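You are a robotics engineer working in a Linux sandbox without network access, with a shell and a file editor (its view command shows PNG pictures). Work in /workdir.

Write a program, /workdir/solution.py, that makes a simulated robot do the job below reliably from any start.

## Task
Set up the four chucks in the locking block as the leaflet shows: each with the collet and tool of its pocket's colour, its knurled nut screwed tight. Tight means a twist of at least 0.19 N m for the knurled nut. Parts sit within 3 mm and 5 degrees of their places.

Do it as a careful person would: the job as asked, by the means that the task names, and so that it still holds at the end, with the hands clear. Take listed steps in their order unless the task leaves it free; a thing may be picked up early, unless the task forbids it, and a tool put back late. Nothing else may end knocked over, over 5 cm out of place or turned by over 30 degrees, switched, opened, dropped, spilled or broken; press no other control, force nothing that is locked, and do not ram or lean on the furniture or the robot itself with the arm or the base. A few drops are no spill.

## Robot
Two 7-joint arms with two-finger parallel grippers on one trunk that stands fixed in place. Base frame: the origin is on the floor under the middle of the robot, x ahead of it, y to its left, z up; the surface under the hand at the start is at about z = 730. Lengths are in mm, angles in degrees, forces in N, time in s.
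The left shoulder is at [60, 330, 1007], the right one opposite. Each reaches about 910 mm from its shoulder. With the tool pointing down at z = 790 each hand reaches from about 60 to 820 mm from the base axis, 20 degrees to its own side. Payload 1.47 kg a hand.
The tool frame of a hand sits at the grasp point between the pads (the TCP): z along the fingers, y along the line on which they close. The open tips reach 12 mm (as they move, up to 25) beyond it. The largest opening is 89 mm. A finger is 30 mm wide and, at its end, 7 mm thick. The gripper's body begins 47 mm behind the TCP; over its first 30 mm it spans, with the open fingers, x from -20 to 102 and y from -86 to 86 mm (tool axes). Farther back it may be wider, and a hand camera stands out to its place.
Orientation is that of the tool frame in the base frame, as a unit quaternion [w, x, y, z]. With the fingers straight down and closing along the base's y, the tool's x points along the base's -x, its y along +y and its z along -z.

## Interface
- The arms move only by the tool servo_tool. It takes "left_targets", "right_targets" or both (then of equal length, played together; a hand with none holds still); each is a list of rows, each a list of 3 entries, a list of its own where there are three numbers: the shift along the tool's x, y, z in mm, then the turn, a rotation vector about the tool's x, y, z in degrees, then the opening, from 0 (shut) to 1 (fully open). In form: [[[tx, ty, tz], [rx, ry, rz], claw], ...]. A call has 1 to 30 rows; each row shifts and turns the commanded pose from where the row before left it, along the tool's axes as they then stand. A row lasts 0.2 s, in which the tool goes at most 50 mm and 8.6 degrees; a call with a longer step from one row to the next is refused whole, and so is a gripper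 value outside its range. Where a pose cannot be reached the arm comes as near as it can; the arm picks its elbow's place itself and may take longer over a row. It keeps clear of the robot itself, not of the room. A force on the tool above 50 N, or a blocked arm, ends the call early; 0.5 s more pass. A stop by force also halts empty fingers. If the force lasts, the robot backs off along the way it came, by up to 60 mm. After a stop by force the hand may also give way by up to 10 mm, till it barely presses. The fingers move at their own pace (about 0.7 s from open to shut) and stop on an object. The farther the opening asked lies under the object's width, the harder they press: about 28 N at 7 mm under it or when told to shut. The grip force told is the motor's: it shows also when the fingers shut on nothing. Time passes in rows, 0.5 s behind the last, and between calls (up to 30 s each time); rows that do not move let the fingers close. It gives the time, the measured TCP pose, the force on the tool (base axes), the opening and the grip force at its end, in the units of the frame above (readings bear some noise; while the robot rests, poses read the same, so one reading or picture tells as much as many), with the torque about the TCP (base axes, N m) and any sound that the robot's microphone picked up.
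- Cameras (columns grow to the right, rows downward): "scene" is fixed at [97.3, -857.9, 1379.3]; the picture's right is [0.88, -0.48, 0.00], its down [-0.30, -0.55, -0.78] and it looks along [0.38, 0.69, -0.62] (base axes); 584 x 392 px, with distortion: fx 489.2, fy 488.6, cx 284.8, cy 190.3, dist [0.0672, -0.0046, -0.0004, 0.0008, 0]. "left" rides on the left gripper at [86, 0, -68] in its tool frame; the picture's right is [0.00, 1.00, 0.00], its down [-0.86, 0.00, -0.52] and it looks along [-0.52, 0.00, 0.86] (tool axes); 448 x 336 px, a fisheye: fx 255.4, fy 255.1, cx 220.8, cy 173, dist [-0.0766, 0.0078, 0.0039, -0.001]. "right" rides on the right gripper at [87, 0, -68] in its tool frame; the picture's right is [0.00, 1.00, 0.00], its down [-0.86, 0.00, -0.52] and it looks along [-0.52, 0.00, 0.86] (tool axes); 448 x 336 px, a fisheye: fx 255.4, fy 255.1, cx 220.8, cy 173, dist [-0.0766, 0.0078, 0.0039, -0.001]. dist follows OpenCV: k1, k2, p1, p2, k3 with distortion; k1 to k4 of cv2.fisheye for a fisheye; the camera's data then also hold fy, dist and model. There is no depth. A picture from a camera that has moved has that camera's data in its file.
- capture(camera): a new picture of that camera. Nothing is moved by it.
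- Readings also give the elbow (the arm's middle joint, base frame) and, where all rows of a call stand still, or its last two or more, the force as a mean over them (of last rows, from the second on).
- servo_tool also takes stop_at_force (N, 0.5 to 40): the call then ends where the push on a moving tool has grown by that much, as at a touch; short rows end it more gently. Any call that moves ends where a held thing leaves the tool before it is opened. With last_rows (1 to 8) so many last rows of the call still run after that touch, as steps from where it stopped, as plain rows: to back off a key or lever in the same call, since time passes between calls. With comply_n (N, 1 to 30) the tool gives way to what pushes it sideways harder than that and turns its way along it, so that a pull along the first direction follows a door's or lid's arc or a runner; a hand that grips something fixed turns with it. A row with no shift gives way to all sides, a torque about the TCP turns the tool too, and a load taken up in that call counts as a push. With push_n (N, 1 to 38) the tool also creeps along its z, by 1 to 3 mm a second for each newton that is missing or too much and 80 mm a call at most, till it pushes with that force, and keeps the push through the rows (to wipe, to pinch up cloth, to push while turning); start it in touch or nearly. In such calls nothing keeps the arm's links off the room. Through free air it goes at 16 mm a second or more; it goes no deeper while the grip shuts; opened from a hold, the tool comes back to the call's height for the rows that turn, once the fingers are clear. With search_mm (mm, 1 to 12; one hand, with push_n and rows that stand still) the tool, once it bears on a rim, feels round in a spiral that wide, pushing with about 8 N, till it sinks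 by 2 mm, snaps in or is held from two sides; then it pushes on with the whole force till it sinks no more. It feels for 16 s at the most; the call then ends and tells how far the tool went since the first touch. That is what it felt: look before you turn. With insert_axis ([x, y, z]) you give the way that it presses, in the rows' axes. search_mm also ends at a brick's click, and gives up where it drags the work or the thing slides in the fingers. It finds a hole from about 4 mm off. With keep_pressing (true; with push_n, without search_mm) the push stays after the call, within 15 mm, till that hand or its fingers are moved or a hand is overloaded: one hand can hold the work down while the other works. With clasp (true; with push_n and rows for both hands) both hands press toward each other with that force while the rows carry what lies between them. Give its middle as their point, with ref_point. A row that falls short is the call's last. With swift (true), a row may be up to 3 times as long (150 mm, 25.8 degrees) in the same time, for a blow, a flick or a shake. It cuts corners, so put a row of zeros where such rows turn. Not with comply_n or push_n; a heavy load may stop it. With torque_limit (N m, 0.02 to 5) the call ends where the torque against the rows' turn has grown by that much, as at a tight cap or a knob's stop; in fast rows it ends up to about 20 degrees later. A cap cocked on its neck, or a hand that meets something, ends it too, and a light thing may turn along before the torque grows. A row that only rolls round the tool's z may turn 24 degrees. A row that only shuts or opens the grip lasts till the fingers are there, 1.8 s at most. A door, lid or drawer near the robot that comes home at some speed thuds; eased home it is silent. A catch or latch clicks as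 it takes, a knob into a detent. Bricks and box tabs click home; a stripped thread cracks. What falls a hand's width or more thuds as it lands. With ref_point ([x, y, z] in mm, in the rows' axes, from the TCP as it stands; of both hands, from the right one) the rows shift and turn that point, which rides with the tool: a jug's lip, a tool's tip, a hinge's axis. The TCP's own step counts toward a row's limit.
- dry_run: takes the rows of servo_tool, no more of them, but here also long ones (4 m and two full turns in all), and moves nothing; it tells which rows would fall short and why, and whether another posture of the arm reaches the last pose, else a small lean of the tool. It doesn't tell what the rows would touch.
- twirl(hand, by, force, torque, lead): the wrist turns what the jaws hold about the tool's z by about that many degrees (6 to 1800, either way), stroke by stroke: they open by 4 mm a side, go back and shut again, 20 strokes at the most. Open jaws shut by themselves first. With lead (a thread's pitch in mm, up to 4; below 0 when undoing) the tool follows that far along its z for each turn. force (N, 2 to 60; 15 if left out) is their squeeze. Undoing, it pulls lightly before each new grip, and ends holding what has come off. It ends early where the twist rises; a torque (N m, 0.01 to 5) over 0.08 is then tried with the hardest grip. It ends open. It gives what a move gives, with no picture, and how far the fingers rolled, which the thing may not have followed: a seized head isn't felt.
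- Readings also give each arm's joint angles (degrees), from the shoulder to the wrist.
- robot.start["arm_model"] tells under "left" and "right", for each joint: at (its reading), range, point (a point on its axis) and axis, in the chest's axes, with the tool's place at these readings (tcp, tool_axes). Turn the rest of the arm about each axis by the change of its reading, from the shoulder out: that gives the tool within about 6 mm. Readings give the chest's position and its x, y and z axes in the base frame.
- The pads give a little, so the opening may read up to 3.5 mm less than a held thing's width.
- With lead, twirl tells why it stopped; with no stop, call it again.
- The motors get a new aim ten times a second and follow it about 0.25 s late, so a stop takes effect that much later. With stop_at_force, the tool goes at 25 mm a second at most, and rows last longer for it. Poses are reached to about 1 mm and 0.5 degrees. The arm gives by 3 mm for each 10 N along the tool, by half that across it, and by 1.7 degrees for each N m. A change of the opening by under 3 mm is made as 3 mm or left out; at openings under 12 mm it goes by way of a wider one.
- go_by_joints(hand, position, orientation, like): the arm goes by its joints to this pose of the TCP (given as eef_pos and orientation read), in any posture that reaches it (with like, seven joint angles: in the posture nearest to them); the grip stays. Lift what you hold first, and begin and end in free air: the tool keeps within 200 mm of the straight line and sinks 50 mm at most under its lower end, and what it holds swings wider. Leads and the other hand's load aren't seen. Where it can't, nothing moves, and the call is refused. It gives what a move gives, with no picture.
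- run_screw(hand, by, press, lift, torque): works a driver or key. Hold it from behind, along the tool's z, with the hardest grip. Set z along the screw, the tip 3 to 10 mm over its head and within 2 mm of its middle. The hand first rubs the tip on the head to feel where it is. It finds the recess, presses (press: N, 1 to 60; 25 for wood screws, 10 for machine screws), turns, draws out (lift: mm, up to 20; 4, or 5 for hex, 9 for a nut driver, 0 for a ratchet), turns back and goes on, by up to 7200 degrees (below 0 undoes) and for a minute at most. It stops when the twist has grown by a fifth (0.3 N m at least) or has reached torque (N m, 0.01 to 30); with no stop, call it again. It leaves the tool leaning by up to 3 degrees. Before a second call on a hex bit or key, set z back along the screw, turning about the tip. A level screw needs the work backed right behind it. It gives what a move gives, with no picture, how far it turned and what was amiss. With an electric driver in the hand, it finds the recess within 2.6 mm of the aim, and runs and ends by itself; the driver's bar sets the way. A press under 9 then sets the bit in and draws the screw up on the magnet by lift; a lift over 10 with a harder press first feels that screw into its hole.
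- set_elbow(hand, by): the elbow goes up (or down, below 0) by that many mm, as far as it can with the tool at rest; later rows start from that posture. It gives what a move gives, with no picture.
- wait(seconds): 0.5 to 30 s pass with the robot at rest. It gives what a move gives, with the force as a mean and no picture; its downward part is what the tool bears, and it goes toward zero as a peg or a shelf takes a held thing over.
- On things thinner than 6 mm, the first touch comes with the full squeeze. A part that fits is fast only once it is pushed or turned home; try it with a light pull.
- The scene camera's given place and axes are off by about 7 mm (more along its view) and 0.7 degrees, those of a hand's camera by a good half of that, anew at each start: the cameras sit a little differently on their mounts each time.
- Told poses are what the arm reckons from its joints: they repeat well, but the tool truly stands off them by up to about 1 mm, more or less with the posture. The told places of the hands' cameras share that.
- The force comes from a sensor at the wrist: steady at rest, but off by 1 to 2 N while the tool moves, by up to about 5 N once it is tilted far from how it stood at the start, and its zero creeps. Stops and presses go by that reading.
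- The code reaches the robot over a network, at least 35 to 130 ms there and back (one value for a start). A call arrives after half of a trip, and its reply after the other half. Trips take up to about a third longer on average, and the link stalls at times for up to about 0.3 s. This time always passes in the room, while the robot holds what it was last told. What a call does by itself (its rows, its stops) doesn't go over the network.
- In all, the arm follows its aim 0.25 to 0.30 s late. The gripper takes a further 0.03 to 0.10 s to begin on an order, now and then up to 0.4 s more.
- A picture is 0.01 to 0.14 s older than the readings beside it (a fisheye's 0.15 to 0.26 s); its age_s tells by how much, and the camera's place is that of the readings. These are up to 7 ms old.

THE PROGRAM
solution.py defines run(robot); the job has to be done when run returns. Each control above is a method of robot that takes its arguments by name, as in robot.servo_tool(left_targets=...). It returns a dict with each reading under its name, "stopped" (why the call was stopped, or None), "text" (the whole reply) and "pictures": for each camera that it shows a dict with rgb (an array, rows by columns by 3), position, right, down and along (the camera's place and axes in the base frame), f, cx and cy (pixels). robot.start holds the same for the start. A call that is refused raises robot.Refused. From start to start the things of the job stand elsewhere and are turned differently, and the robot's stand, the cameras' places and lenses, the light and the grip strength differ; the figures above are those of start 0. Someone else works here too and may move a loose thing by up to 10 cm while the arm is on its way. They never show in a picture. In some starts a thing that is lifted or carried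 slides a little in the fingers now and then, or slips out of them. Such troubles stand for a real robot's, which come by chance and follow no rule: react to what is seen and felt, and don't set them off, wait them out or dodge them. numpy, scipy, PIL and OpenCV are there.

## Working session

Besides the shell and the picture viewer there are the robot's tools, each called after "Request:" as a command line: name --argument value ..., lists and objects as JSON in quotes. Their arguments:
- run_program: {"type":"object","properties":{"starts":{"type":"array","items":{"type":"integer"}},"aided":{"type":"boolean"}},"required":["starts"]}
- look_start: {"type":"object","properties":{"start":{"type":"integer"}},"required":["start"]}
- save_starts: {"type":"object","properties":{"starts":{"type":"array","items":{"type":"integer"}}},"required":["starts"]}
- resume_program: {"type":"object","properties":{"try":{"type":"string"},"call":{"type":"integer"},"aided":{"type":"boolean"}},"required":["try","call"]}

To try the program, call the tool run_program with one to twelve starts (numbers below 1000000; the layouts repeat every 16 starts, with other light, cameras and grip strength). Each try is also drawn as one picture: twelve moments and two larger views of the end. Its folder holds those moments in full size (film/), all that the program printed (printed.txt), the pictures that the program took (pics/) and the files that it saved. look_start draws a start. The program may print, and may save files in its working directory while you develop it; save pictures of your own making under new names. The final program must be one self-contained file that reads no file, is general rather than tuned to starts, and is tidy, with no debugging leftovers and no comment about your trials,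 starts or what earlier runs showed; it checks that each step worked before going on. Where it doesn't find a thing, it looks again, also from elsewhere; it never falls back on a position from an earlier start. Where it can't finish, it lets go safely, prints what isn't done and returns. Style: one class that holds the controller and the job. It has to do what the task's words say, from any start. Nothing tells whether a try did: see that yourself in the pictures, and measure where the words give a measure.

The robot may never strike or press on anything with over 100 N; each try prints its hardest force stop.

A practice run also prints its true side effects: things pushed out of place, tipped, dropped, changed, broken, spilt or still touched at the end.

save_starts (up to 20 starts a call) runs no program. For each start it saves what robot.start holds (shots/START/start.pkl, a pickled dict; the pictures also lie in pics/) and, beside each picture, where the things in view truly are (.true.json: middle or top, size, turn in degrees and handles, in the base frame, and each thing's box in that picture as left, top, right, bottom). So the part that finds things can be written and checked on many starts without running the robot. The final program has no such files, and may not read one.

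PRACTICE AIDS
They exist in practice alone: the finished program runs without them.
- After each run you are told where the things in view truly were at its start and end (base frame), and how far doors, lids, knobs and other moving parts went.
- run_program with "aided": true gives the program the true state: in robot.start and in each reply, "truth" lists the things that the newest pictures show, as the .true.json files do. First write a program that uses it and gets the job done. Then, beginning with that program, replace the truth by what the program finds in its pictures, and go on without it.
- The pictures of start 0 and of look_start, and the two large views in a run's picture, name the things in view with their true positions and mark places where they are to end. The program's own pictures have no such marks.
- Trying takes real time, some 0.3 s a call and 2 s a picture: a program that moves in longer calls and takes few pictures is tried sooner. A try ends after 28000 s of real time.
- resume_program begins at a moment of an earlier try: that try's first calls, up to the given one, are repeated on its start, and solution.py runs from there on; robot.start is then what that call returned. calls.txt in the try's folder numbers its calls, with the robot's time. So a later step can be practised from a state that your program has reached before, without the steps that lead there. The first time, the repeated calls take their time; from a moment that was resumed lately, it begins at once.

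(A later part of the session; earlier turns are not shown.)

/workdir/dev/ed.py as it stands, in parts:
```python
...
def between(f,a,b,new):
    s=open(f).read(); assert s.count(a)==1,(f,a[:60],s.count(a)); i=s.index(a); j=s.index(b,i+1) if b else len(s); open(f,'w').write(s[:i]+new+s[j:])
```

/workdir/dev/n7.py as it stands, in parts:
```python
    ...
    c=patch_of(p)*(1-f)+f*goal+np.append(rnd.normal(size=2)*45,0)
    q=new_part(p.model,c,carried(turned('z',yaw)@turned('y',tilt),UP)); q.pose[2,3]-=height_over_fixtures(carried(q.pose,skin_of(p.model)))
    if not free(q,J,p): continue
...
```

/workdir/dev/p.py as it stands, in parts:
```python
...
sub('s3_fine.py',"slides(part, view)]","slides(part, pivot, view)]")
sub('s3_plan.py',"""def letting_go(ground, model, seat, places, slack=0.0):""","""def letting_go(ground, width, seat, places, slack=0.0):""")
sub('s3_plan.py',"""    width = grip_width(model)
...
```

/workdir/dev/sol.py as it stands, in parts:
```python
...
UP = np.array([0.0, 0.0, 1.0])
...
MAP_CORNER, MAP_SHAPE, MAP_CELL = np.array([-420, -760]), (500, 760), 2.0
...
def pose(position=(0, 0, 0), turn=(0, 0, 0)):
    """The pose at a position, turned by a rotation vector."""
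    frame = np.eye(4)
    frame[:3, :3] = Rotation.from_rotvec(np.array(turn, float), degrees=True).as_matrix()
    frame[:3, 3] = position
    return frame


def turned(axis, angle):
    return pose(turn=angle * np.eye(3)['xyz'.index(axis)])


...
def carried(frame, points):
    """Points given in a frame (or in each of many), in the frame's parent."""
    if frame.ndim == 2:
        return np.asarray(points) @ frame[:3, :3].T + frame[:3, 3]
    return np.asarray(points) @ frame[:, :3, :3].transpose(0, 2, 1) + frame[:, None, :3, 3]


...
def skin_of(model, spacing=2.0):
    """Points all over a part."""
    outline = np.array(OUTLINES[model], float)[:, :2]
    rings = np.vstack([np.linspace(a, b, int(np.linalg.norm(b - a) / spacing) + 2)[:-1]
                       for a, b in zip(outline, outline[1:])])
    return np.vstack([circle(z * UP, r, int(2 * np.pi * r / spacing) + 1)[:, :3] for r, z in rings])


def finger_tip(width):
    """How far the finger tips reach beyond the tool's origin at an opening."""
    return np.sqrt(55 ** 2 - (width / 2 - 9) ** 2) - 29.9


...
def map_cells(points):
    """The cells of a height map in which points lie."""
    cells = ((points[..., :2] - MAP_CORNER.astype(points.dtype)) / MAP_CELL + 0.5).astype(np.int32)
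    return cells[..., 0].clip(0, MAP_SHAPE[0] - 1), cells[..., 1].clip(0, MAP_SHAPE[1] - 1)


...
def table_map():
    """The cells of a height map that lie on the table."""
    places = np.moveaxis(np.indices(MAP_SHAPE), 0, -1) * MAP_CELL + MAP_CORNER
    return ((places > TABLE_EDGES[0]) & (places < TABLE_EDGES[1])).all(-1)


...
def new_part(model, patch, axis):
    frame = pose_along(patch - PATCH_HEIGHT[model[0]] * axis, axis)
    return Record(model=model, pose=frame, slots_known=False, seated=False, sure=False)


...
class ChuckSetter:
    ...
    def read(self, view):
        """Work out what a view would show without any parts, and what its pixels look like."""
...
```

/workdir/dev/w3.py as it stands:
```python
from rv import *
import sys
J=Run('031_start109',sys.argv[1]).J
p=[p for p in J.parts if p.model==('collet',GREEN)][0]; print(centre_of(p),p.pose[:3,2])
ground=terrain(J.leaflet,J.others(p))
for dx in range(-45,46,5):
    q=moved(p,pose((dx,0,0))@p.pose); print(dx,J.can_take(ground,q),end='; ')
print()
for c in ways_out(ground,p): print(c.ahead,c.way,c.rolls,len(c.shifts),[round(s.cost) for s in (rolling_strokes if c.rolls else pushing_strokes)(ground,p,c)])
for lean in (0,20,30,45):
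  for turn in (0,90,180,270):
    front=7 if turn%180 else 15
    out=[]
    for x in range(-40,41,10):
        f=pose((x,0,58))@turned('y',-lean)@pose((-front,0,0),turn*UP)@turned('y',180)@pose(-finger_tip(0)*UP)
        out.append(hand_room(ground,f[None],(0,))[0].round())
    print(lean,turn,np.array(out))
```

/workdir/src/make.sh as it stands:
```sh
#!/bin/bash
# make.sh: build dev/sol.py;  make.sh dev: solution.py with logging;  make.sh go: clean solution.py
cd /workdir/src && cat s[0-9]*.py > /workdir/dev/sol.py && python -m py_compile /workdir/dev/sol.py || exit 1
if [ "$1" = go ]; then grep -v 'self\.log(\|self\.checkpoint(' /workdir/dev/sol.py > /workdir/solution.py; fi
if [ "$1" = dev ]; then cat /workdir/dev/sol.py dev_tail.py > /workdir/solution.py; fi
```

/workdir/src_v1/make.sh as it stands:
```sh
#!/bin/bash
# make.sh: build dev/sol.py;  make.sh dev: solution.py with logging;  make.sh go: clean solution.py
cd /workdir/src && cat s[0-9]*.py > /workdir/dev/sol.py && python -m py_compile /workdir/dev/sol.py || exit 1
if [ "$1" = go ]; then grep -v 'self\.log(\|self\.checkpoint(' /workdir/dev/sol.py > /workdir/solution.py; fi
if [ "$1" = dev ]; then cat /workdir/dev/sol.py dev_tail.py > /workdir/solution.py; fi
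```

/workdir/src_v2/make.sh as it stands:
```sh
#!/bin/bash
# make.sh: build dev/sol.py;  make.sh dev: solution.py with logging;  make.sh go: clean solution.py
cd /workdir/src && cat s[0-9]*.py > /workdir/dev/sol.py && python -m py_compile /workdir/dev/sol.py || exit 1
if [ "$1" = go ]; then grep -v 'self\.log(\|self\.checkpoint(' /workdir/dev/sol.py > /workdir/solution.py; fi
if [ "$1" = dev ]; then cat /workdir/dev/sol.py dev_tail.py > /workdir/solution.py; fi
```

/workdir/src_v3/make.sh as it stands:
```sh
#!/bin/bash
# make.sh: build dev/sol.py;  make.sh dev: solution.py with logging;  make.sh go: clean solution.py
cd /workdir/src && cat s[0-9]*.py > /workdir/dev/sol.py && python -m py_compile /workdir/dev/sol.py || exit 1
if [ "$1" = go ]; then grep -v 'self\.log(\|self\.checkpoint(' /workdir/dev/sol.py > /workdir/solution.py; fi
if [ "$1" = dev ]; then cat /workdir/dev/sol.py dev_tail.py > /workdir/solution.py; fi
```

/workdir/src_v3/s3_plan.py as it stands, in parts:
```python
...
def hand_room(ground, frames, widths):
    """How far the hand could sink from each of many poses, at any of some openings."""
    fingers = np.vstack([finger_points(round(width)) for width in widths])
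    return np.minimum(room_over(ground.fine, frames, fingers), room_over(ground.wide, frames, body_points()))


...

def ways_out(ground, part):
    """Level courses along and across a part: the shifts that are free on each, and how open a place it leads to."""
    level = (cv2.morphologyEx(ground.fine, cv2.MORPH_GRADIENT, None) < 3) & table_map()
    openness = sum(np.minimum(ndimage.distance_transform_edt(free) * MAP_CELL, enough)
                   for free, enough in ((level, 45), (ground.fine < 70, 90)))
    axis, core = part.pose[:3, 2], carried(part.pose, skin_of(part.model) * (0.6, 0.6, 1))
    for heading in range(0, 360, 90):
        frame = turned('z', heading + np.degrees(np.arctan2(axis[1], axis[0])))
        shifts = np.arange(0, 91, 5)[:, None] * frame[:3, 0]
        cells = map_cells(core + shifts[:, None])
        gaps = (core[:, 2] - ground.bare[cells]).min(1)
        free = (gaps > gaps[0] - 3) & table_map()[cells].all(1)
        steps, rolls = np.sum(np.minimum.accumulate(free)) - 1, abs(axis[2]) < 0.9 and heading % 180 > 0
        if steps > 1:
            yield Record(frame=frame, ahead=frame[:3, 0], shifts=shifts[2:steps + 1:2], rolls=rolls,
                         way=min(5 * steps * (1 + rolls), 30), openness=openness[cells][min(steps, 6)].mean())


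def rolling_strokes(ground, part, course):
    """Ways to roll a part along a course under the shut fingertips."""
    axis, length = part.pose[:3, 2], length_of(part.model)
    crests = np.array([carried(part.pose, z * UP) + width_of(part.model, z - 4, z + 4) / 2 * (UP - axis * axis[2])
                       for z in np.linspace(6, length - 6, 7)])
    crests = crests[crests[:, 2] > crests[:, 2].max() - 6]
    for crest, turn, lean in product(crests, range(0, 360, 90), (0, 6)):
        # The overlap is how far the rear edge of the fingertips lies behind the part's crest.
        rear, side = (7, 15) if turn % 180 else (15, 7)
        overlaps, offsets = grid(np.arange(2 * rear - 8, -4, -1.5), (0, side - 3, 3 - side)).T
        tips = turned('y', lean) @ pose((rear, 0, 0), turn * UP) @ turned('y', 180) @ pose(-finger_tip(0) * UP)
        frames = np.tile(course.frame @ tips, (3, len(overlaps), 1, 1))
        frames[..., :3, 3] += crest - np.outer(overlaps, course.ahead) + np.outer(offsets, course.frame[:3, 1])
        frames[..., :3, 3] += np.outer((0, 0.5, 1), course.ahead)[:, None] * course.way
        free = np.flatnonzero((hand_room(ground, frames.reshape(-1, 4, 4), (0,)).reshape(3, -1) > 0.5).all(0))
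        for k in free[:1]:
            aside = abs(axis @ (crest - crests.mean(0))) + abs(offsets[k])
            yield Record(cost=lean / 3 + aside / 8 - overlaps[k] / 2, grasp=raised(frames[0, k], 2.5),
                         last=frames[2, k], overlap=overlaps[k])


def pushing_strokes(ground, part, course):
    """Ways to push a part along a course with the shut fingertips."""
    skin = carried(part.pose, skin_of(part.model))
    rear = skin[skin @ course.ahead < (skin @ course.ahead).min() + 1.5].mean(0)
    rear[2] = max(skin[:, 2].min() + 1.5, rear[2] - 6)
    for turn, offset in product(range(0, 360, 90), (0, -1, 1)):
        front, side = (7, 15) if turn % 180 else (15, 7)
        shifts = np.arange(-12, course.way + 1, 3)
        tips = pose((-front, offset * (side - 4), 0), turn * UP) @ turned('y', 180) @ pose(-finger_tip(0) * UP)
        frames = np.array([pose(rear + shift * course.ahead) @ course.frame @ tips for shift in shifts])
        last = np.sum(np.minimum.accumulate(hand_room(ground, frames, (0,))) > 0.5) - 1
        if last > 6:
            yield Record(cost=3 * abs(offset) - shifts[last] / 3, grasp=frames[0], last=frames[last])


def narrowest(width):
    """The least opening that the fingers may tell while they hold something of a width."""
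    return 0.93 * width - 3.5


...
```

```bash
cd /workdir/dev; export OMP_NUM_THREADS=1; python - <<'E'
from ed import *
between('s3_plan.py','def ways_out(','def rolling_strokes','''def ways_out(ground, part):
    """Level courses along and across a part, also squared to the block: the free shifts, and how open the end is."""
    level = (cv2.morphologyEx(ground.fine, cv2.MORPH_GRADIENT, None) < 3) & table_map()
    openness = sum(np.minimum(ndimage.distance_transform_edt(free) * MAP_CELL, enough)
                   for free, enough in ((level, 45), (ground.fine < 70, 90)))
    axis, core = part.pose[:3, 2], carried(part.pose, skin_of(part.model) * (0.6, 0.6, 1))
    lying = abs(axis[2]) < 0.9
    own = lying * np.degrees(np.arctan2(axis[1], axis[0]))
    for heading, turn in [*product([own], (0, 90, 180, 270)), *product([90 * round(own / 90)], (0, 180))]:
        frame = turned('z', heading + turn)
        shifts = np.arange(0, 91, 5)[:, None] * frame[:3, 0]
        cells = map_cells(core + shifts[:, None])
        gaps = (core[:, 2] - ground.bare[cells]).min(1)
        free = (gaps > gaps[0] - 3) & table_map()[cells].all(1)
        steps, rolls = np.sum(np.minimum.accumulate(free)) - 1, lying and turn % 180 > 0
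        if steps > 1:
            yield Record(frame=frame, ahead=frame[:3, 0], shifts=shifts[2:steps + 1:2], rolls=rolls,
                         way=min(5 * steps * (1 + rolls), 30), openness=openness[cells][min(steps, 6)].mean())


''')
between('s3_plan.py','def pushing_strokes(','def narrowest','''def pushing_strokes(ground, part, course):
    """Ways to push a part along a course with the shut fingertips."""
    skin = carried(part.pose, skin_of(part.model))
    depths, shifts = skin @ course.ahead, np.arange(-12, course.way + 1, 3)
    rear = skin[depths < depths.min() + 6].mean(0)
    rear += (depths.min() - rear @ course.ahead) * course.ahead
    low = min(6, rear[2] - skin[:, 2].min() - 1.5)
    for turn, offset, sink in product(range(0, 360, 90), (0, -1, 1), (low, 0)):
        front, side = (7, 15) if turn % 180 else (15, 7)
        tips = pose((-front, offset * (side - 4), -sink), turn * UP) @ turned('y', 180) @ pose(-finger_tip(0) * UP)
        frames = np.array([pose(rear + shift * course.ahead) @ course.frame @ tips for shift in shifts])
        last = np.sum(np.minimum.accumulate(hand_room(ground, frames, (0,))) > 0.5) - 1
        if last > 6:
            yield Record(cost=3 * abs(offset) - sink / 2 - shifts[last] / 3, grasp=frames[0], last=frames[last])


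''')
s=open('/workdir/dev/n7.py').read()
s=s.replace("    q=new_part(","    if os.environ.get('GAP'): c=np.array([rnd.uniform(-30,30),75*rnd.integers(-1,2)+rnd.normal()*5,0]); wall=False\n    q=new_part(")
open('/workdir/dev/n7.py','w').write(s)
E
sh ../src/make.sh; python w3.py 0424 | head -7;  python w3.py 0382 | head -7; (GAP=1 timeout 400 python n7.py collet 1 25 > /tmp/a1.txt 2>&1 &) ; GAP=1 timeout 400 python n7.py tool 2 25 > /tmp/a2.txt 2>&1; sleep 10; cat /tmp/a1.txt /tmp/a2.txt
```

```text
[-2.73  2.   65.62] [ 0.96 -0.25  0.12]
-45 True; -40 True; -35 True; -30 False; -25 False; -20 False; -15 False; -10 False; -5 False; 0 False; 5 False; 10 False; 15 False; 20 False; 25 True; 30 True; 35 True; 40 True; 45 True; 
[ 0.97 -0.26  0.  ] 30 False 9 [-10, -7, -10, -7]
[-0.97  0.26  0.  ] 30 False 9 [-10, -1, -10, -1]
[1. 0. 0.] 30 False 9 [-5, -4, -7, 0, -5, -4, -7, 0]
[-1.  0.  0.] 30 False 9 [-10, -1, -7, -10, -1, -7]
0 0 [ 4.  4.  4.  4. -5. -5. -5. -5.  4.]
[ 8.39 -2.4  65.11] [ 0.86 -0.5   0.13]
-45 True; -40 True; -35 False; -30 False; -25 False; -20 False; -15 False; -10 False; -5 False; 0 False; 5 False; 10 False; 15 False; 20 False; 25 True; 30 True; 35 True; 40 True; 45 True; 
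[ 0.87 -0.5   0.  ] 30 False 9 []
[-0.87  0.5   0.  ] 15 False 1 [-3, -2, -4, -2, -3, -2, -4, -2]
[1. 0. 0.] 30 False 9 [-10, -7, -10, -7]
0 0 [ 4.  4.  4.  4. -5. -5. -5. -5.  4.]
0 90 [  4.   4.   4. -12. -12. -12. -12.   4.   4.]
023_start14 site [490.  29.] ('collet', 1) at [ -8. -71.  65.] axis [ 0.9 -0.3  0.1] ok2n PUSH(-1,0)30 l c68 s-105 l c43 s-90 16s
023_start21 site [640.  79.] ('collet', 2) at [ 26. -60.  66.] axis [-0.4 -0.9  0.1] NONE PUSH(0,-1)15 7s
023_start13 site [589. -70.] ('collet', 1) at [ 27. -81.  66.] axis [-0.7  0.7  0.1] ok1n PUSH(1,0)30 r c50 s-90 11s
023_start12 site [540. -71.] ('collet', 2) at [-1. -2. 66.] axis [0.9 0.4 0.1] ok2n PUSH(-1,0)30 PUSH(-1,0)30 roll(0,1)15 roll(0,1)15 l c50 s-90 l c38 s75 26s
023_start10 site [ 540. -121.] ('collet', 2) at [36. -5. 66.] axis [-1.   0.   0.1] ok2n PUSH(1,0)30 l c41 s-75 l c39 s75 16s
023_start14 site [490.  29.] ('collet', 3) at [-2.  1. 66.] axis [-0.9 -0.4  0.1] ok1n PUSH(-1,0)30 l c34 s15 10s
023_start15 site [ 639. -121.] ('collet', 2) at [ -9. -74.  65.] axis [-1.  -0.2  0.1] ok1n PUSH(-1,0)30 r c22 s-15 11s
023_start20 site [488.  30.] ('collet', 0) at [  7. -75.  66.] axis [-1.   0.   0.1] ok2n PUSH(1,0)30 l c48 s-75 l c40 s-75 13s
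023_start21 site [640.  79.] ('collet', 0) at [-19.  -9.  66.] axis [0.8 0.5 0.1] ok2n PUSH(-1,0)30 l c41 s60 l c2 s0 10s
023_start22 site [ 540. -121.] ('collet', 0) at [ 22. -81.  66.] axis [-1.   0.1  0.1] ok2n PUSH(1,0)30 r c56 s75 r c5 s0 13s
023_start13 site [589. -70.] ('collet', 2) at [14.  5. 66.] axis [-0.9 -0.5  0.1] ok1n PUSH(1,0)30 r c69 s-90 8s
023_start15 site [ 639. -121.] ('collet', 0) at [21. 78. 66.] axis [-0.9 -0.4  0.1] ok2n PUSH(1,0)30 r c36 s-75 l c39 s-75 13s
023_start14 site [490.  29.] ('tool', 2) at [-5. 80. 59.] axis [-0.9  0.4  0. ] loop PUSH(1,0)12 roll(0,-1)7 PUSH(1,0)9 roll(0,1)3 PUSH(-1,0)12 PUSH(1,0)9 roll(0,1)3 roll(0,1)6 PUSH(-1,0)12 PUSH(1,0)12 PUSH(-1,0)12 PUSH(1,0)12 27s
023_start15 site [ 639. -121.] ('tool', 3) at [-8.  5. 60.] axis [ 0.8 -0.6  0. ] loop PUSH(1,-1)21 PUSH(-1,1)21 PUSH(1,-1)21 PUSH(-1,1)9 PUSH(1,-1)9 PUSH(-1,1)21 PUSH(1,-1)9 PUSH(1,-1)12 PUSH(-1,1)9 PUSH(1,-1)9 PUSH(-1,1)9 PUSH(1,-1)9 27s
023_start15 site [ 639. -121.] ('tool', 2) at [ 1. -4. 59.] axis [-1.  0.  0.] ok2n PUSH(1,0)24 r c76 s-90 r c43 s-90 7s
023_start14 site [490.  29.] ('tool', 2) at [ 8.  8. 59.] axis [-1.  -0.3  0. ] loop PUSH(-1,0)9 PUSH(1,0)9 roll(0,-1)3 roll(0,-1)6 PUSH(-1,0)12 PUSH(1,0)12 roll(0,-1)8 PUSH(-1,0)12 PUSH(1,0)12 PUSH(-1,0)12 roll(0,-1)8 PUSH(1,0)9 29s
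023_start13 site [589. -70.] ('tool', 3) at [-4. -4. 60.] axis [-1. -0.  0.] NONE other 3s
023_start14 site [490.  29.] ('tool', 2) at [-7.  9. 59.] axis [ 0.9 -0.5  0. ] ok2n PUSH(-1,0)9 PUSH(-1,1)9 l c81 s90 l c41 s-90 11s
023_start20 site [488.  30.] ('tool', 0) at [-12.  63.  57.] axis [1.  0.3 0. ] loop PUSH(1,0)12 PUSH(-1,0)15 PUSH(1,0)15 PUSH(-1,0)15 PUSH(1,0)15 PUSH(-1,0)15 roll(0,1)1 roll(0,1)7 PUSH(1,0)12 PUSH(1,0)9 roll(0,1)7 PUSH(-1,0)18 33s
023_start13 site [589. -70.] ('tool', 0) at [ 9. 78. 57.] axis [ 1.  -0.1  0. ] ok2n PUSH(-1,0)15 PUSH(1,0)15 PUSH(-1,0)15 PUSH(1,0)12 PUSH(-1,0)12 roll(0,1)10 PUSH(1,0)15 PUSH(-1,0)21 r c109 s-90 r c53 s-90 29s
023_start14 site [490.  29.] ('tool', 2) at [10. 71. 59.] axis [-0.8  0.6  0. ] NONE other other 3s
023_start22 site [ 540. -121.] ('tool', 0) at [-4.  2. 57.] axis [ 0.9 -0.3  0. ] ok2n PUSH(-1,0)12 roll(0,-1)6 PUSH(1,0)21 PUSH(-1,0)21 roll(0,-1)6 r c132 s-120 r c54 s-90 21s
023_start21 site [640.  79.] ('tool', 1) at [ 5. 70. 58.] axis [1.  0.1 0. ] ok1n PUSH(1,0)24 l c53 s90 4s
tool {'ok1': 3, 'ok2': 10, 'loop': 4, 'ok2n': 4, 'NONE': 2, 'ok1n': 2}
```

```bash
cd /workdir/dev; export OMP_NUM_THREADS=1; cat /tmp/a1.txt | tail -3; sed -n 378,385p ../runs/031_start109/calls.txt; grep -n "checkpoint 0382" -A3 ../runs/031_start109/log.txt | cut -c1-150; echo /workdir/runs/031_start109/ck_0382.pkl > resume.txt; sh ../src/make.sh dev
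```

```text
023_start13 site [589. -70.] ('collet', 2) at [14.  5. 66.] axis [-0.9 -0.5  0.1] ok1n PUSH(1,0)30 r c69 s-90 8s
023_start15 site [ 639. -121.] ('collet', 0) at [21. 78. 66.] axis [-0.9 -0.4  0.1] ok2n PUSH(1,0)30 r c36 s-75 l c39 s-75 13s
023_start20 site [488.  30.] ('collet', 0) at [-18.  79.  66.] axis [ 0.8 -0.5  0.1] ok2n PUSH(-1,0)30 l c39 s60 l c5 s0 10s
378 546.3 s wait
379 546.4 s capture
380 548.0 s go_by_joints
381 549.1 s wait
382 549.2 s capture
383 551.9 s go_by_joints
384 553.0 s wait
385 553.1 s capture
175:== checkpoint 0382 call 382 cpu 73
176-#383 t552 swept right [-0.2, 0.1, 0.1] [1.7, -0.1, -2.1, 0.1, 1.1, -0.1, -0.6] [25.7, 30.1, 0.0, 86.6, 0.0, 63.3, -59.0]
177-#386 t556 swept right [0.0, 0.0, 0.1] [1.6, 0.0, -1.7, -0.1, 0.5, 0.2, -0.3] [23.7, 13.0, 0.0, 119.7, 0.8, 27.3, 58.3]
178-#390 t562 swept right [0.1, 0.0, 0.2] [2.1, -0.1, -2.3, -0.0, -0.7, 0.2, 0.5] [26.2, 9.3, 0.0, 151.2, 2.1, -35.5, -30.9]
```

Request:
resume_program --try "runs/031_start109" --call 382 --aided true

```text
start 109: the program ran to its end; ended at 1658 s after 565 calls; force stops 0; side effects: none; picture: runs/032_start109/film.png
truly, at the start (base frame, mm): collet chuck middle [701.0, 187.0, 788.0], turned 93.0 degrees; red collet middle [374.0, 255.0, 741.0], turned -64.0 degrees; twist drill middle [629.0, -375.0, 788.0], turned -90.0 degrees; collet chuck middle [662.0, 327.0, 788.0], turned -78.0 degrees; yellow collet middle [481.0, -224.0, 759.0], turned 125.0 degrees; reamer middle [629.0, -425.0, 789.0], turned -90.0 degrees; collet chuck middle [408.0, 27.0, 788.0], turned 85.0 degrees; green collet middle [486.0, 255.0, 759.0], turned -23.0 degrees; edge finder middle [629.0, -325.0, 781.0], turned -90.0 degrees; collet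 chuck middle [664.0, 403.0, 750.0], turned -6.0 degrees; blue collet middle [455.0, -125.0, 759.0], turned -172.0 degrees; spot drill middle [629.0, -275.0, 783.0], turned -90.0 degrees; knurled nut middle [560.0, -480.0, 749.0], turned -11.0 degrees; knurled nut middle [701.0, -58.0, 753.0], turned -156.0 degrees; knurled nut middle [533.0, -304.0, 753.0], turned 42.0 degrees; knurled nut middle [677.0, -304.0, 753.0], turned 71.0 degrees
truly, at the end (base frame, mm): collet chuck middle [589.0, 42.0, 794.0], turned 89.0 degrees; red collet middle [589.0, 42.0, 835.0], turned 30.0 degrees; twist drill middle [589.0, 42.0, 864.0], turned -64.0 degrees; collet chuck middle [589.0, -108.0, 794.0], turned -88.0 degrees; yellow collet middle [590.0, -32.0, 835.0], turned 10.0 degrees; reamer middle [590.0, -32.0, 865.0], turned -60.0 degrees; collet chuck middle [589.0, -33.0, 794.0], turned 92.0 degrees; green collet middle [589.0, -107.0, 835.0], turned 91.0 degrees; edge finder middle [590.0, -107.0, 857.0], turned -75.0 degrees; collet chuck middle [589.0, -183.0, 794.0], turned -88.0 degrees; blue collet middle [590.0, -183.0, 835.0], turned -173.0 degrees; spot drill middle [590.0, -183.0, 859.0], turned -89.0 degrees; knurled nut middle [589.0, -33.0, 841.0], turned 107.0 degrees; knurled nut middle [589.0, 42.0, 841.0], turned 149.0 degrees; knurled nut middle [589.0, -108.0, 841.0], turned 60.0 degrees; knurled nut middle [589.0, -183.0, 841.0], turned 92.0 degrees
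   #796 STOP servo_tool: stopped in row 4 (right hand): the held thing left the tool; the commanded pose is now the measured one
Trouble: a move ended early: stopped in row 4 (right hand): the held thing left the tool; the commanded pose is now the measured one
   #902 STOP twirl: the twist at the wrist rose to the torque asked for
   #914 STOP twirl: the twist at the wrist rose to the torque asked for
   #927 STOP twirl: the twist at the wrist rose to the torque asked for
   #942 STOP twirl: the twist at the wrist rose to the torque asked for
All four chucks are set up and their nuts are tight.
real 635 s
```

```bash
cd /workdir; rm dev/resume.txt; export OMP_NUM_THREADS=1; sh src/make.sh go; python dev/lint.py; awk 'length>120' solution.py | wc -l; grep -n "self.log\|checkpoint\|truth\|open(\|pickle" solution.py; cat src/s1_geom.py src/s2_see.py
```

```text
unused run
no doc rated 9
no doc __init__ 20
2100 lines
0


# ---------------------------------------------------------------------------------------------- geometry

def unit(v):
    v = np.asarray(v, float)
    return v / np.maximum(np.linalg.norm(v, axis=-1, keepdims=True), 1e-9)


def pose(position=(0, 0, 0), turn=(0, 0, 0)):
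    """The pose at a position, turned by a rotation vector."""
    frame = np.eye(4)
    frame[:3, :3] = Rotation.from_rotvec(np.array(turn, float), degrees=True).as_matrix()
    frame[:3, 3] = position
    return frame


def turned(axis, angle):
    return pose(turn=angle * np.eye(3)['xyz'.index(axis)])


def pose_along(position, z_axis, x_hint=(1.0, 0.01, 0.02)):
    """The pose at a position with the given z, and x as near to a hint as can be."""
    frame = pose(position)
    y_axis = unit(np.cross(z_axis, x_hint))
    frame[:3, :3] = np.stack([np.cross(y_axis, unit(z_axis)), y_axis, unit(z_axis)], 1)
    return frame


def inverse(frame):
    return np.linalg.inv(frame)


def carried(frame, points):
    """Points given in a frame (or in each of many), in the frame's parent."""
    if frame.ndim == 2:
        return np.asarray(points) @ frame[:3, :3].T + frame[:3, 3]
    return np.asarray(points) @ frame[:, :3, :3].transpose(0, 2, 1) + frame[:, None, :3, 3]


def turn_between(a, b):
    """The rotation vector, in a's axes, that takes pose a to pose b."""
    return Rotation.from_matrix(a[:3, :3].T @ b[:3, :3]).as_rotvec(degrees=True)


def angle_between(u, v):
    return np.degrees(np.arccos(np.clip(np.sum(unit(u) * unit(v), -1), -1, 1)))


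def grid(*axes):
    return np.stack(np.meshgrid(*axes, indexing='ij'), -1).reshape(-1, len(axes)).astype(float)


def box_skin(low, high, spacing):
    """Points on the faces of a box."""
    points = grid(*[np.linspace(a, b, int(np.ceil(abs(b - a) / spacing)) + 1) for a, b in zip(low, high)])
    return points[(np.isclose(points, low) | np.isclose(points, high)).any(1)]


def circle(centre, radius, count):
    """Points on a level circle, and the tangents there."""
    angles = (np.arange(count) + 0.5) * 2 * np.pi / count
    radial = np.stack([np.cos(angles), np.sin(angles), 0 * angles], 1)
    return np.hstack([np.asarray(centre) + radius * radial, np.cross(UP, radial)])


def line(start, end, count):
    """Points on a line, and the tangents there."""
    start, end = np.array(start, float), np.array(end, float)
    points = start + (np.arange(count)[:, None] + 0.5) / count * (end - start)
    return np.hstack([points, np.tile(unit(end - start), (count, 1))])


def cast_on_part(model, origins, rays, slots=True):
    """How far rays go till they meet a part (all in its own frame), and what they meet."""
    (ox, oy, oz), (dx, dy, dz) = np.broadcast_to(origins, rays.shape).T, rays.T
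    dz = np.where(np.abs(dz) < 1e-6, 1e-6, dz)
    depth, look = np.full(len(rays), np.inf), np.full(len(rays), UNKNOWN)
    outline = OUTLINES[model]
    slots = slots and model[0] == 'chuck'
    for (r0, z0, material), (r1, z1, _) in list(zip(outline, outline[1:])) + [SLOT_FLOOR] * slots:
        if z0 == z1:
            t = (z0 - oz) / dz
            radius = np.hypot(ox + t * dx, oy + t * dy)
            hits = [(t, (radius - r0) * (radius - r1) <= 0)]
        else:
            slope = (r1 - r0) / (z1 - z0)
            base, gain = r0 + slope * (oz - z0), slope * dz
            a, b = dx * dx + dy * dy - gain * gain + 1e-12, ox * dx + oy * dy - base * gain
            square = b * b - a * (ox * ox + oy * oy - base * base)
            root = np.sqrt(np.maximum(square, 0))
            hits = [(t, (square > 0) & ((oz + t * dz - z0) * (oz + t * dz - z1) <= 0))
                    for t in ((-b - root) / a, (root - b) / a)]
        for t, met in hits:
            if slots and max(r0, r1) > 20:
                met &= np.abs(oy + t * dy) > SLOT_HALF_WIDTH
            met &= (t > 0) & (t < depth)
            depth[met], look[met] = t[met], material
    return depth, look


def cast_on_box(box, origin, rays):
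    """How far rays go till they meet a fixture, and whether they meet its top."""
    near, far = np.zeros(len(rays), np.float32), np.full(len(rays), np.inf, np.float32)
    for k, span in enumerate((box[0:2], box[2:4], (TABLE_TOP, box[4]))):
        a, b = [np.float32(side - origin[k]) / rays[:, k] for side in span]
        entry = np.minimum(a, b)
        near, far = np.maximum(near, entry), np.minimum(far, np.maximum(a, b))
    return np.where(near < far, near, np.inf), entry >= near


@lru_cache(None)
def length_of(model):
    return max(z for _, z, _ in OUTLINES[model])


def width_of(model, low=-np.inf, high=np.inf):
    """A part's greatest width between two heights."""
    x, y, z = skin_of(model).T
    return 2 * np.hypot(x, y)[(z >= low) & (z <= high)].max()


def top_of(part):
    return carried(part.pose, skin_of(part.model, 4.0))[:, 2].max()


@lru_cache(None)
def skin_of(model, spacing=2.0):
    """Points all over a part."""
    outline = np.array(OUTLINES[model], float)[:, :2]
    rings = np.vstack([np.linspace(a, b, int(np.linalg.norm(b - a) / spacing) + 2)[:-1]
                       for a, b in zip(outline, outline[1:])])
    return np.vstack([circle(z * UP, r, int(2 * np.pi * r / spacing) + 1)[:, :3] for r, z in rings])


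def finger_tip(width):
    """How far the finger tips reach beyond the tool's origin at an opening."""
    return np.sqrt(55 ** 2 - (width / 2 - 9) ** 2) - 29.9


def finger_boxes(width):
    """The fingers' blades, ribs, knuckles and links, as boxes in the tool frame."""
    tip, half = finger_tip(width), width / 2
    boxes = [((-16, half, tip - 42), (16, half + 7, tip)),
             ((-10, half + 7, tip - 42), (10, half + 15, tip - 7)),
             ((-18, max(half - 8, 0), tip - 56), (18, half + 18, tip - 39)),
             ((-9, max(half - 8, 0), -75), (9, half + 33, tip - 54))]
    return [(np.multiply(low, (1, s, 1)), np.multiply(high, (1, s, 1))) for low, high in boxes for s in (1, -1)]


# ---------------------------------------------------------------------------------------------- pictures

def project(view, points):
    """Pixel places of points in a hand camera's picture."""
    local = (points - view.eye[:3, 3]) @ view.eye[:3, :3]
    radius = np.hypot(local[..., 0], local[..., 1]) + 1e-9
    angle = np.minimum(np.arctan2(radius, local[..., 2]), 1.5)
    f, centre, dist = view.lens
    square = angle * angle
    scale = angle * (1 + square * (dist[0] + square * (dist[1] + square * (dist[2] + square * dist[3])))) / radius
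    return local[..., :2] * scale[..., None] * f + centre


@lru_cache(4)
def lens_rays(lens, shape):
    """The direction of each pixel in the camera's own axes."""
    f, centre, dist = lens
    plane = (grid(np.arange(shape[0]), np.arange(shape[1]))[:, ::-1] - centre) / f
    bent = angle = np.linalg.norm(plane, axis=1) + 1e-9
    for _ in range(12):
        angle = bent / np.polyval(list(dist[::-1]) + [1], angle ** 2)
    rays = np.column_stack([plane * (np.sin(angle) / bent)[:, None], np.cos(angle)])
    return rays.reshape(shape + (3,)).astype(np.float32)


def sample(image, pixels, border=0):
    """An image's values at pixel places of any shape."""
    flat = pixels.reshape(-1, 2).astype(np.float32)
    padded = np.resize(flat, (len(flat) // 256 + 1, 256, 2))
    values = cv2.remap(image, padded, None, cv2.INTER_LINEAR, borderValue=border)
    return values.reshape((-1,) + image.shape[2:])[:len(flat)].reshape(pixels.shape[:-1] + image.shape[2:])


def hull_mask(view, clouds):
    """The pixels that any of some convex clouds of points covers."""
    mask = np.zeros(view.rgb.shape[:2], np.uint8)
    for cloud in clouds:
        cv2.fillConvexPoly(mask, cv2.convexHull(np.round(project(view, cloud)).astype(np.int32)), 1)
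    return mask > 0


def matched_edges(view, contour, reach):
    """Those of a contour's points that have an edge within some pixels: the points, the edges, their normals."""
    pixels = project(view, contour[:, :3])
    normals = unit(project(view, contour[:, :3] + 0.1 * contour[:, 3:]) - pixels)[:, ::-1] * (-1, 1)
    steps = np.arange(-reach - 1, reach + 1.01, 0.5)
    profile = sample(view.smooth, pixels[:, None] + steps[:, None] * normals[:, None]).astype(np.float32) / 256
    slope = np.linalg.norm(profile[:, 2:] - profile[:, :-2], axis=2)
    peak, rows = slope[:, 1:-1].argmax(1) + 1, np.arange(len(pixels))
    before, top, after = slope[rows, peak - 1], slope[rows, peak], slope[rows, peak + 1]
    offset = steps[peak + 1] + 0.25 * np.clip((before - after) / np.minimum(before - 2 * top + after, -1e-6), -2, 2)
    edges = pixels + offset[:, None] * normals
    found = (top >= before) & (top >= after) & (top > 6) & (sample(view.clear, edges) > 0)
    return contour[found, :3], edges[found], normals[found]


def edge_misses(view, points, edges, normals):
    return np.sum((project(view, points) - edges) * normals, 1)


def fixture_contour():
    """The edges of the fixtures' tops, as points with tangents."""
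    pieces = []
    for x0, x1, y0, y1, z, _, _ in (BOARD, BLOCK, STAND, STRIP, RACK):
        pieces += [line((x, y0, z), (x, y1, z), (y1 - y0) // 16) for x in (x0, x1)]
        pieces += [line((x0, y, z), (x1, y, z), (x1 - x0) // 12) for y in (y0, y1)]
    for x, y in POCKETS:
        rim = circle((x, y, BLOCK_TOP), 15.8, 24)
        pieces += [rim[np.abs(rim[:, 0]) < 12], line((-29, y - 17, BLOCK_TOP), (-29, y + 17, BLOCK_TOP), 6)]
        pieces += [line((-31, y + side, BLOCK_TOP), (-37, y + side, BLOCK_TOP), 2) for side in (-20, 20)]
    pieces += [circle((x, y, STAND_TOP), 16.2, 12) for x, y in STAND_HOLES]
    return np.vstack(pieces)


def fixture_backdrop(view, leaflet):
    """For each pixel, how far off the bare table, fixture or leaflet is, and what it looks like there."""
    origin = view.eye[:3, 3]
    rays = view.rays.reshape(-1, 3) @ view.eye[:3, :3].T.astype(np.float32) + np.float32(1e-9)
    depth = np.float32(TABLE_TOP - origin[2]) / np.minimum(rays[:, 2], -0.05)
    look = np.full(len(rays), TABLE, np.uint8)
    for box in FIXTURES:
        skin = box_skin((box[0], box[2], TABLE_TOP), (box[1], box[3], box[4]), 60)
        near = np.flatnonzero(cv2.dilate(hull_mask(view, [skin]).astype(np.uint8), None, iterations=2))
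        distance, on_top = cast_on_box(box, origin, rays[near])
        first = distance < depth[near]
        depth[near[first]], look[near[first]] = distance[first], np.where(on_top[first], box[5], box[6])
    x, y, z = (origin.astype(np.float32) + depth[:, None] * rays).T
    (x0, y0), (x1, y1) = TABLE_EDGES
    look[(x < x0 + 5) | (x > x1) | (y < y0 + 5) | (y > y1 - 5)] = UNKNOWN
    for holes, top, radius, inside in ((POCKETS, BLOCK_TOP, 15.8, BLACK), (STAND_HOLES, STAND_TOP, 16.2, UNKNOWN),
                                       (STRIP_HOLES, STRIP[4], 10.7, FLANK), (RACK_HOLES, RACK[4], 6, UNKNOWN)):
        level = np.flatnonzero(np.abs(z - top) < 0.1)
        for hole in holes:
            look[level[np.hypot(x[level] - hole[0], y[level] - hole[1]) < radius]] = inside
    for colour, (_, middle) in enumerate(POCKETS):
        look[(np.abs(y - middle) < 20) & (np.abs(x + 35) < 6) & (z > BLOCK_TOP - 30) & (z < BLOCK_TOP + 1)] = colour
    if leaflet is not None:
        local, heading = carried(inverse(leaflet), origin), rays @ leaflet[:3, :3].astype(np.float32)
        distance = -local[0] / np.maximum(heading[:, 0], 1e-3)
        across, up = local[1] + distance * heading[:, 1], local[2] + distance * heading[:, 2]
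        met = (distance > 0) & (distance < depth) & (np.abs(across) < LEAFLET.width / 2 + 5) & (up < LEAFLET.length)
        depth[met], look[met] = distance[met], UNKNOWN
    return depth.reshape(view.clear.shape), look.reshape(view.clear.shape)


def sprite(view, part):
    """The pixels round a part in a view, with its depth and look at each."""
    cloud = carried(part.pose, skin_of(part.model, 8.0))
    where = np.nonzero(cv2.dilate(hull_mask(view, [cloud]).astype(np.uint8), None))
    eye = inverse(part.pose) @ view.eye
    return (where,) + cast_on_part(part.model, eye[:3, 3], view.rays[where] @ eye[:3, :3].T, part.slots_known)


def tints(rgb, wood):
    """Brightness and two hue ratios of colours, as logarithms and against the colour of the board."""
    ratio = np.log((rgb + np.float32(12)) / (np.float32(wood) + 12))
    return ratio @ np.array([[1 / 3, 1, 0], [1 / 3, -1, 1], [1 / 3, 0, -1]], np.float32)


def make_view(hand, picture, width):
    """A picture with its lens, the told place of its camera and the pixels that the fingers leave clear."""
    rgb = np.ascontiguousarray(picture['rgb'], np.uint8)
    mount = pose(picture['position'])
    mount[:3, :3] = Rotation.from_matrix(np.column_stack([picture[k] for k in ('right', 'down', 'along')])).as_matrix()
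    lens = (picture['f'], picture['fy']), (picture['cx'], picture['cy']), tuple(picture['dist'])
    smooth = (cv2.GaussianBlur(rgb.astype(np.float32), (0, 0), 0.8) * 256).astype(np.uint16)
    return Record(hand=hand, rgb=rgb, smooth=smooth, mount=mount, lens=lens, width=width,
                  rays=lens_rays(lens, rgb.shape[:2]))


def clear_pixels(view, tool, margin):
    """Where a picture shows neither the hand's own fingers nor the dark rim of the lens."""
    clouds = [carried(tool, box_skin(low, high, 12)) for low, high in finger_boxes(view.width)]
    hidden = hull_mask(view, clouds).astype(np.uint8)
    hidden[-12:] = 1
    hidden[view.rays[..., 2] < 0.52] = 1
    hidden[0] = hidden[:, [0, -1]] = 1
    return 1 - cv2.dilate(hidden, None, iterations=margin)


def likeness(view, wood):
    """For each material, ten times the log likelihood of each pixel."""
    tint = np.moveaxis(tints(view.smooth / np.float32(256), wood), -1, 0)
    density = np.full((UNKNOWN + 1,) + view.clear.shape, 1, np.float32)
    for material, middle, spread in TINTS:
        square = sum(((t - m) / s) ** 2 for t, m, s in zip(tint, middle, spread))
        density[material] += (1 + square / 6) ** -4.5 / np.float32(np.prod(spread))
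    return (10 * np.log(density)).astype(np.int8)


def stage(view, parts):
    """Set how strongly each pixel speaks for each material of a part, over the fixtures and the given parts."""
    depth, look = view.bare_depth.copy(), view.bare_look.copy()
    sprites = {}
    for part in parts:
        key = part.pose.tobytes()
        where, distance, met = sprites[key] = view.sprites.get(key) or sprite(view, part)
        first = distance < depth[where]
        depth[where], look[where] = np.where(first, distance, depth[where]), np.where(first, met, look[where])
    expected = view.like[:TABLE].max(0) - FULL_EVIDENCE
    for shift in ((0, 0), (2, 0), (-2, 0), (0, 2), (0, -2)):
        expected = np.maximum(expected, np.take_along_axis(view.like, np.roll(look, shift, (0, 1))[None], 0)[0])
    view.evidence = np.maximum(view.like[:TABLE] - expected, -FULL_EVIDENCE)
    view.open_to = np.where((look != UNKNOWN) & (view.clear > 0), depth + 3, 0).astype(np.float16)
    view.depth, view.sprites = depth.astype(np.float16), sprites


def pixels_in_sight(view, points):
    """Rows and columns of points, and whether the view has anything to say about each."""
    columns, rows = np.moveaxis(np.rint(project(view, points)).astype(np.int32), -1, 0)
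    rows, columns = rows.clip(0, view.clear.shape[0] - 1), columns.clip(0, view.clear.shape[1] - 1)
    offset = points - view.eye[:3, 3]
    return rows, columns, np.einsum('...k,...k', offset, offset) < view.open_to[rows, columns].astype(np.float32) ** 2


@lru_cache(None)
def aspects(model, count=200):
    """What is seen of a part from every third degree off its axis: points, their materials and the area of each."""
    length, step = length_of(model), 0.5 if model[0] == 'tool' else 1.0
    radius = width_of(model) / 2
    reach = np.hypot(radius, length / 2)
    plane = grid(np.arange(-reach, reach, step), np.arange(step / 2 - radius, radius, step), [200])
    points, materials, areas = [], [], []
    for angle in range(0, 181, 3):
        frame = pose(UP * length / 2) @ turned('y', angle)
        origins, rays = carried(frame, plane), np.tile(-frame[:3, 2], (len(plane), 1))
        depth, look = cast_on_part(model, origins, rays, slots=False)
        met = np.flatnonzero(look != UNKNOWN)
        chosen = met[(np.arange(count) * 0.618034 % 1 * len(met)).astype(int)]
        points.append((origins + depth.clip(0, 400)[:, None] * rays)[chosen] - UP * PATCH_HEIGHT[model[0]])
        materials.append(look[chosen])
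        areas.append(len(met) * step * step / count)
    return np.float32(points), np.array(materials), np.array(areas)


def weigh(model, patches, axes, views, count=200):
    """For many placings of a part: the area that speaks for it less that against it, and the area in sight."""
    points, materials, areas = aspects(model)
    score, sight, total = np.zeros(len(axes)), np.zeros(len(axes)), 1e-9
    for view in views:
        toward = unit(view.eye[:3, 3] - patches)
        aspect = np.rint(angle_between(toward, axes) / 3).astype(int)
        side = unit(np.cross(axes, toward))
        frames = np.stack([np.cross(side, axes), side, axes], 1)
        rows, columns, seen = pixels_in_sight(view, points[aspect, :count] @ frames + patches[:, None])
        weight = 1 / max(np.linalg.norm(view.eye[:3, 3] - patches[0]), 150)
        area = weight * areas[aspect] * points.shape[1] / count
        score += area * (view.evidence[materials[aspect, :count], rows, columns] * seen).sum(1) / FULL_EVIDENCE
        sight += area * seen.sum(1)
        total += weight
    return score / total, sight / total


def best_views(views, point, count):
    """The nearest views in which neither the fingers nor a fixture hide a point."""
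    showing = []
    for view in views:
        row, column, _ = pixels_in_sight(view, point + 8 * UP)
        distance = np.linalg.norm(view.eye[:3, 3] - point - 8 * UP)
        if view.clear[row, column] and view.bare_depth[row, column] > distance - 3:
            showing.append((distance, view))
    return [view for _, view in sorted(showing, key=lambda pair: pair[0])[:count]]


def map_cells(points):
    """The cells of a height map in which points lie."""
    cells = ((points[..., :2] - MAP_CORNER.astype(points.dtype)) / MAP_CELL + 0.5).astype(np.int32)
    return cells[..., 0].clip(0, MAP_SHAPE[0] - 1), cells[..., 1].clip(0, MAP_SHAPE[1] - 1)


@lru_cache(None)
def fixture_map():
    """The heights of the table and the fixtures, with their holes open."""
    x, y = (np.indices(MAP_SHAPE).T * MAP_CELL + MAP_CORNER).T
    height = np.full(MAP_SHAPE, TABLE_TOP, np.float32)
    for x0, x1, y0, y1, top, _, _ in FIXTURES:
        height[(x >= x0) & (x <= x1) & (y >= y0) & (y <= y1) & (height < top)] = top
    for holes, radius in ((POCKETS, 17.5), (STAND_HOLES, 17.5), (STRIP_HOLES, 12), (RACK_HOLES, 8)):
        for hole in holes:
            height[np.hypot(x - hole[0], y - hole[1]) < radius] = 0
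    return height


@lru_cache(None)
def table_map():
    """The cells of a height map that lie on the table."""
    places = np.moveaxis(np.indices(MAP_SHAPE), 0, -1) * MAP_CELL + MAP_CORNER
    return ((places > TABLE_EDGES[0]) & (places < TABLE_EDGES[1])).all(-1)


def height_over_fixtures(points):
    """How far a cloud of points (or each of many) could sink till it meets the table or a fixture."""
    return (points[..., 2] - fixture_map()[map_cells(points)]).min(-1)


def merit(model, patches, axes, views, count=200):
    """How well many placings of a part fit the views, less a charge for sinking into a fixture or floating."""
    score, sight = weigh(model, patches, axes, views, count)
    side = unit(np.cross(axes, (0.01, 0.02, 1)) + (1e-3, 0, 0))
    skin = (skin_of(model, 8.0) - UP * PATCH_HEIGHT[model[0]]) * (0.9, 0.9, 1)
    gap = height_over_fixtures(skin @ np.stack([np.cross(side, axes), side, axes], 1) + patches[:, None])
    return score - sight * np.minimum(0.02 * np.maximum(-2 - gap, 0) + 0.01 * np.maximum(gap - 4, 0), 0.3)


def climb(model, patch, axis, views, shift, lean, rounds=10):
    """Improve a part's placing by random tries in ever finer steps."""
    random = np.random.default_rng(0)
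    for step in np.geomspace(1, 0.15, rounds):
        noise = random.normal(size=(24, 6)) * step
        noise = np.vstack([np.zeros(6), noise, -noise])
        patches, axes = patch + noise[:, :3] * shift, unit(axis + noise[:, 3:] * np.radians(lean))
        elite = np.argsort(-merit(model, patches, axes, views, 200 if step < 0.4 else 80))[:7]
        patch, axis = patches[elite].mean(0), unit(axes[elite].mean(0))
    return patch, axis


def new_part(model, patch, axis):
    frame = pose_along(patch - PATCH_HEIGHT[model[0]] * axis, axis)
    return Record(model=model, pose=frame, slots_known=False, seated=False, sure=False)


def patch_of(part):
    return carried(part.pose, UP * PATCH_HEIGHT[part.model[0]])


def support(part, views):
    """The area that speaks for a part where it is believed to be, and the area in sight."""
    return [value[0] for value in weigh(part.model, patch_of(part)[None], part.pose[None, :3, 2], views)]


@lru_cache(None)
def directions(count=90):
    """Unit vectors spread evenly over the sphere."""
    z, angle = np.linspace(1, -1, count), np.arange(count) * 2.399963
    return np.column_stack([np.sqrt(1 - z * z) * np.cos(angle), np.sqrt(1 - z * z) * np.sin(angle), z])


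def fit_at(model, seed, views):
    """The best pose of a part with its patch near a point."""
    axes = directions()
    axes = axes[np.argsort(-weigh(model, np.tile(seed, (len(axes), 1)), axes, views, 80)[0])]
    other = axes[angle_between(axes, axes[0]) > 60][0]
    starts = ((UP, 7.0, 0.0), (axes[0], 6.0, 14.0), (other, 6.0, 14.0))
    patches, axes = np.stack([climb(model, seed, axis, views, *steps) for axis, *steps in starts], 1)
    best = np.argmax(merit(model, patches, axes, views) * (1.05, 1, 1))
    return new_part(model, patches[best], axes[best])


def seeds(materials, views):
    """For each material, the points over the table at which the views agree in showing it."""
    xs, ys = [np.arange(low, high, 5) for low, high in zip(*TABLE_EDGES)]
    floor = grid(xs[xs < 300], ys, [0])
    floor[:, 2] = ndimage.grey_closing(fixture_map(), 21)[map_cells(floor)]
    lifts = np.array([5, 13, 21, 29, 44, 56])
    points = (floor + lifts[:, None, None] * UP).astype(np.float32)
    votes, voters = np.zeros((len(materials),) + points.shape[:2], np.float32), np.full(points.shape[:2], 0.5)
    for view in views:
        rows, columns, seen = pixels_in_sight(view, points)
        votes += (view.evidence[:, rows, columns][materials] > FULL_EVIDENCE / 2) * seen
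        voters += seen
    found = {}
    for material, vote in zip(materials, votes):
        share = (vote / voters * (voters > 2)).reshape(len(lifts), -1, len(ys))
        share = ndimage.gaussian_filter(share, (0, 1, 1) if material != BLACK else (0, 2, 2))
        peaks = np.flatnonzero((share == ndimage.maximum_filter(share, (3, 7, 7))) & (share > 0.15))
        peaks = peaks[np.argsort(-share.ravel()[peaks])][:16 if material == BLACK else 3]
        found[material] = points.reshape(-1, 3)[peaks].astype(float)
    return found
```

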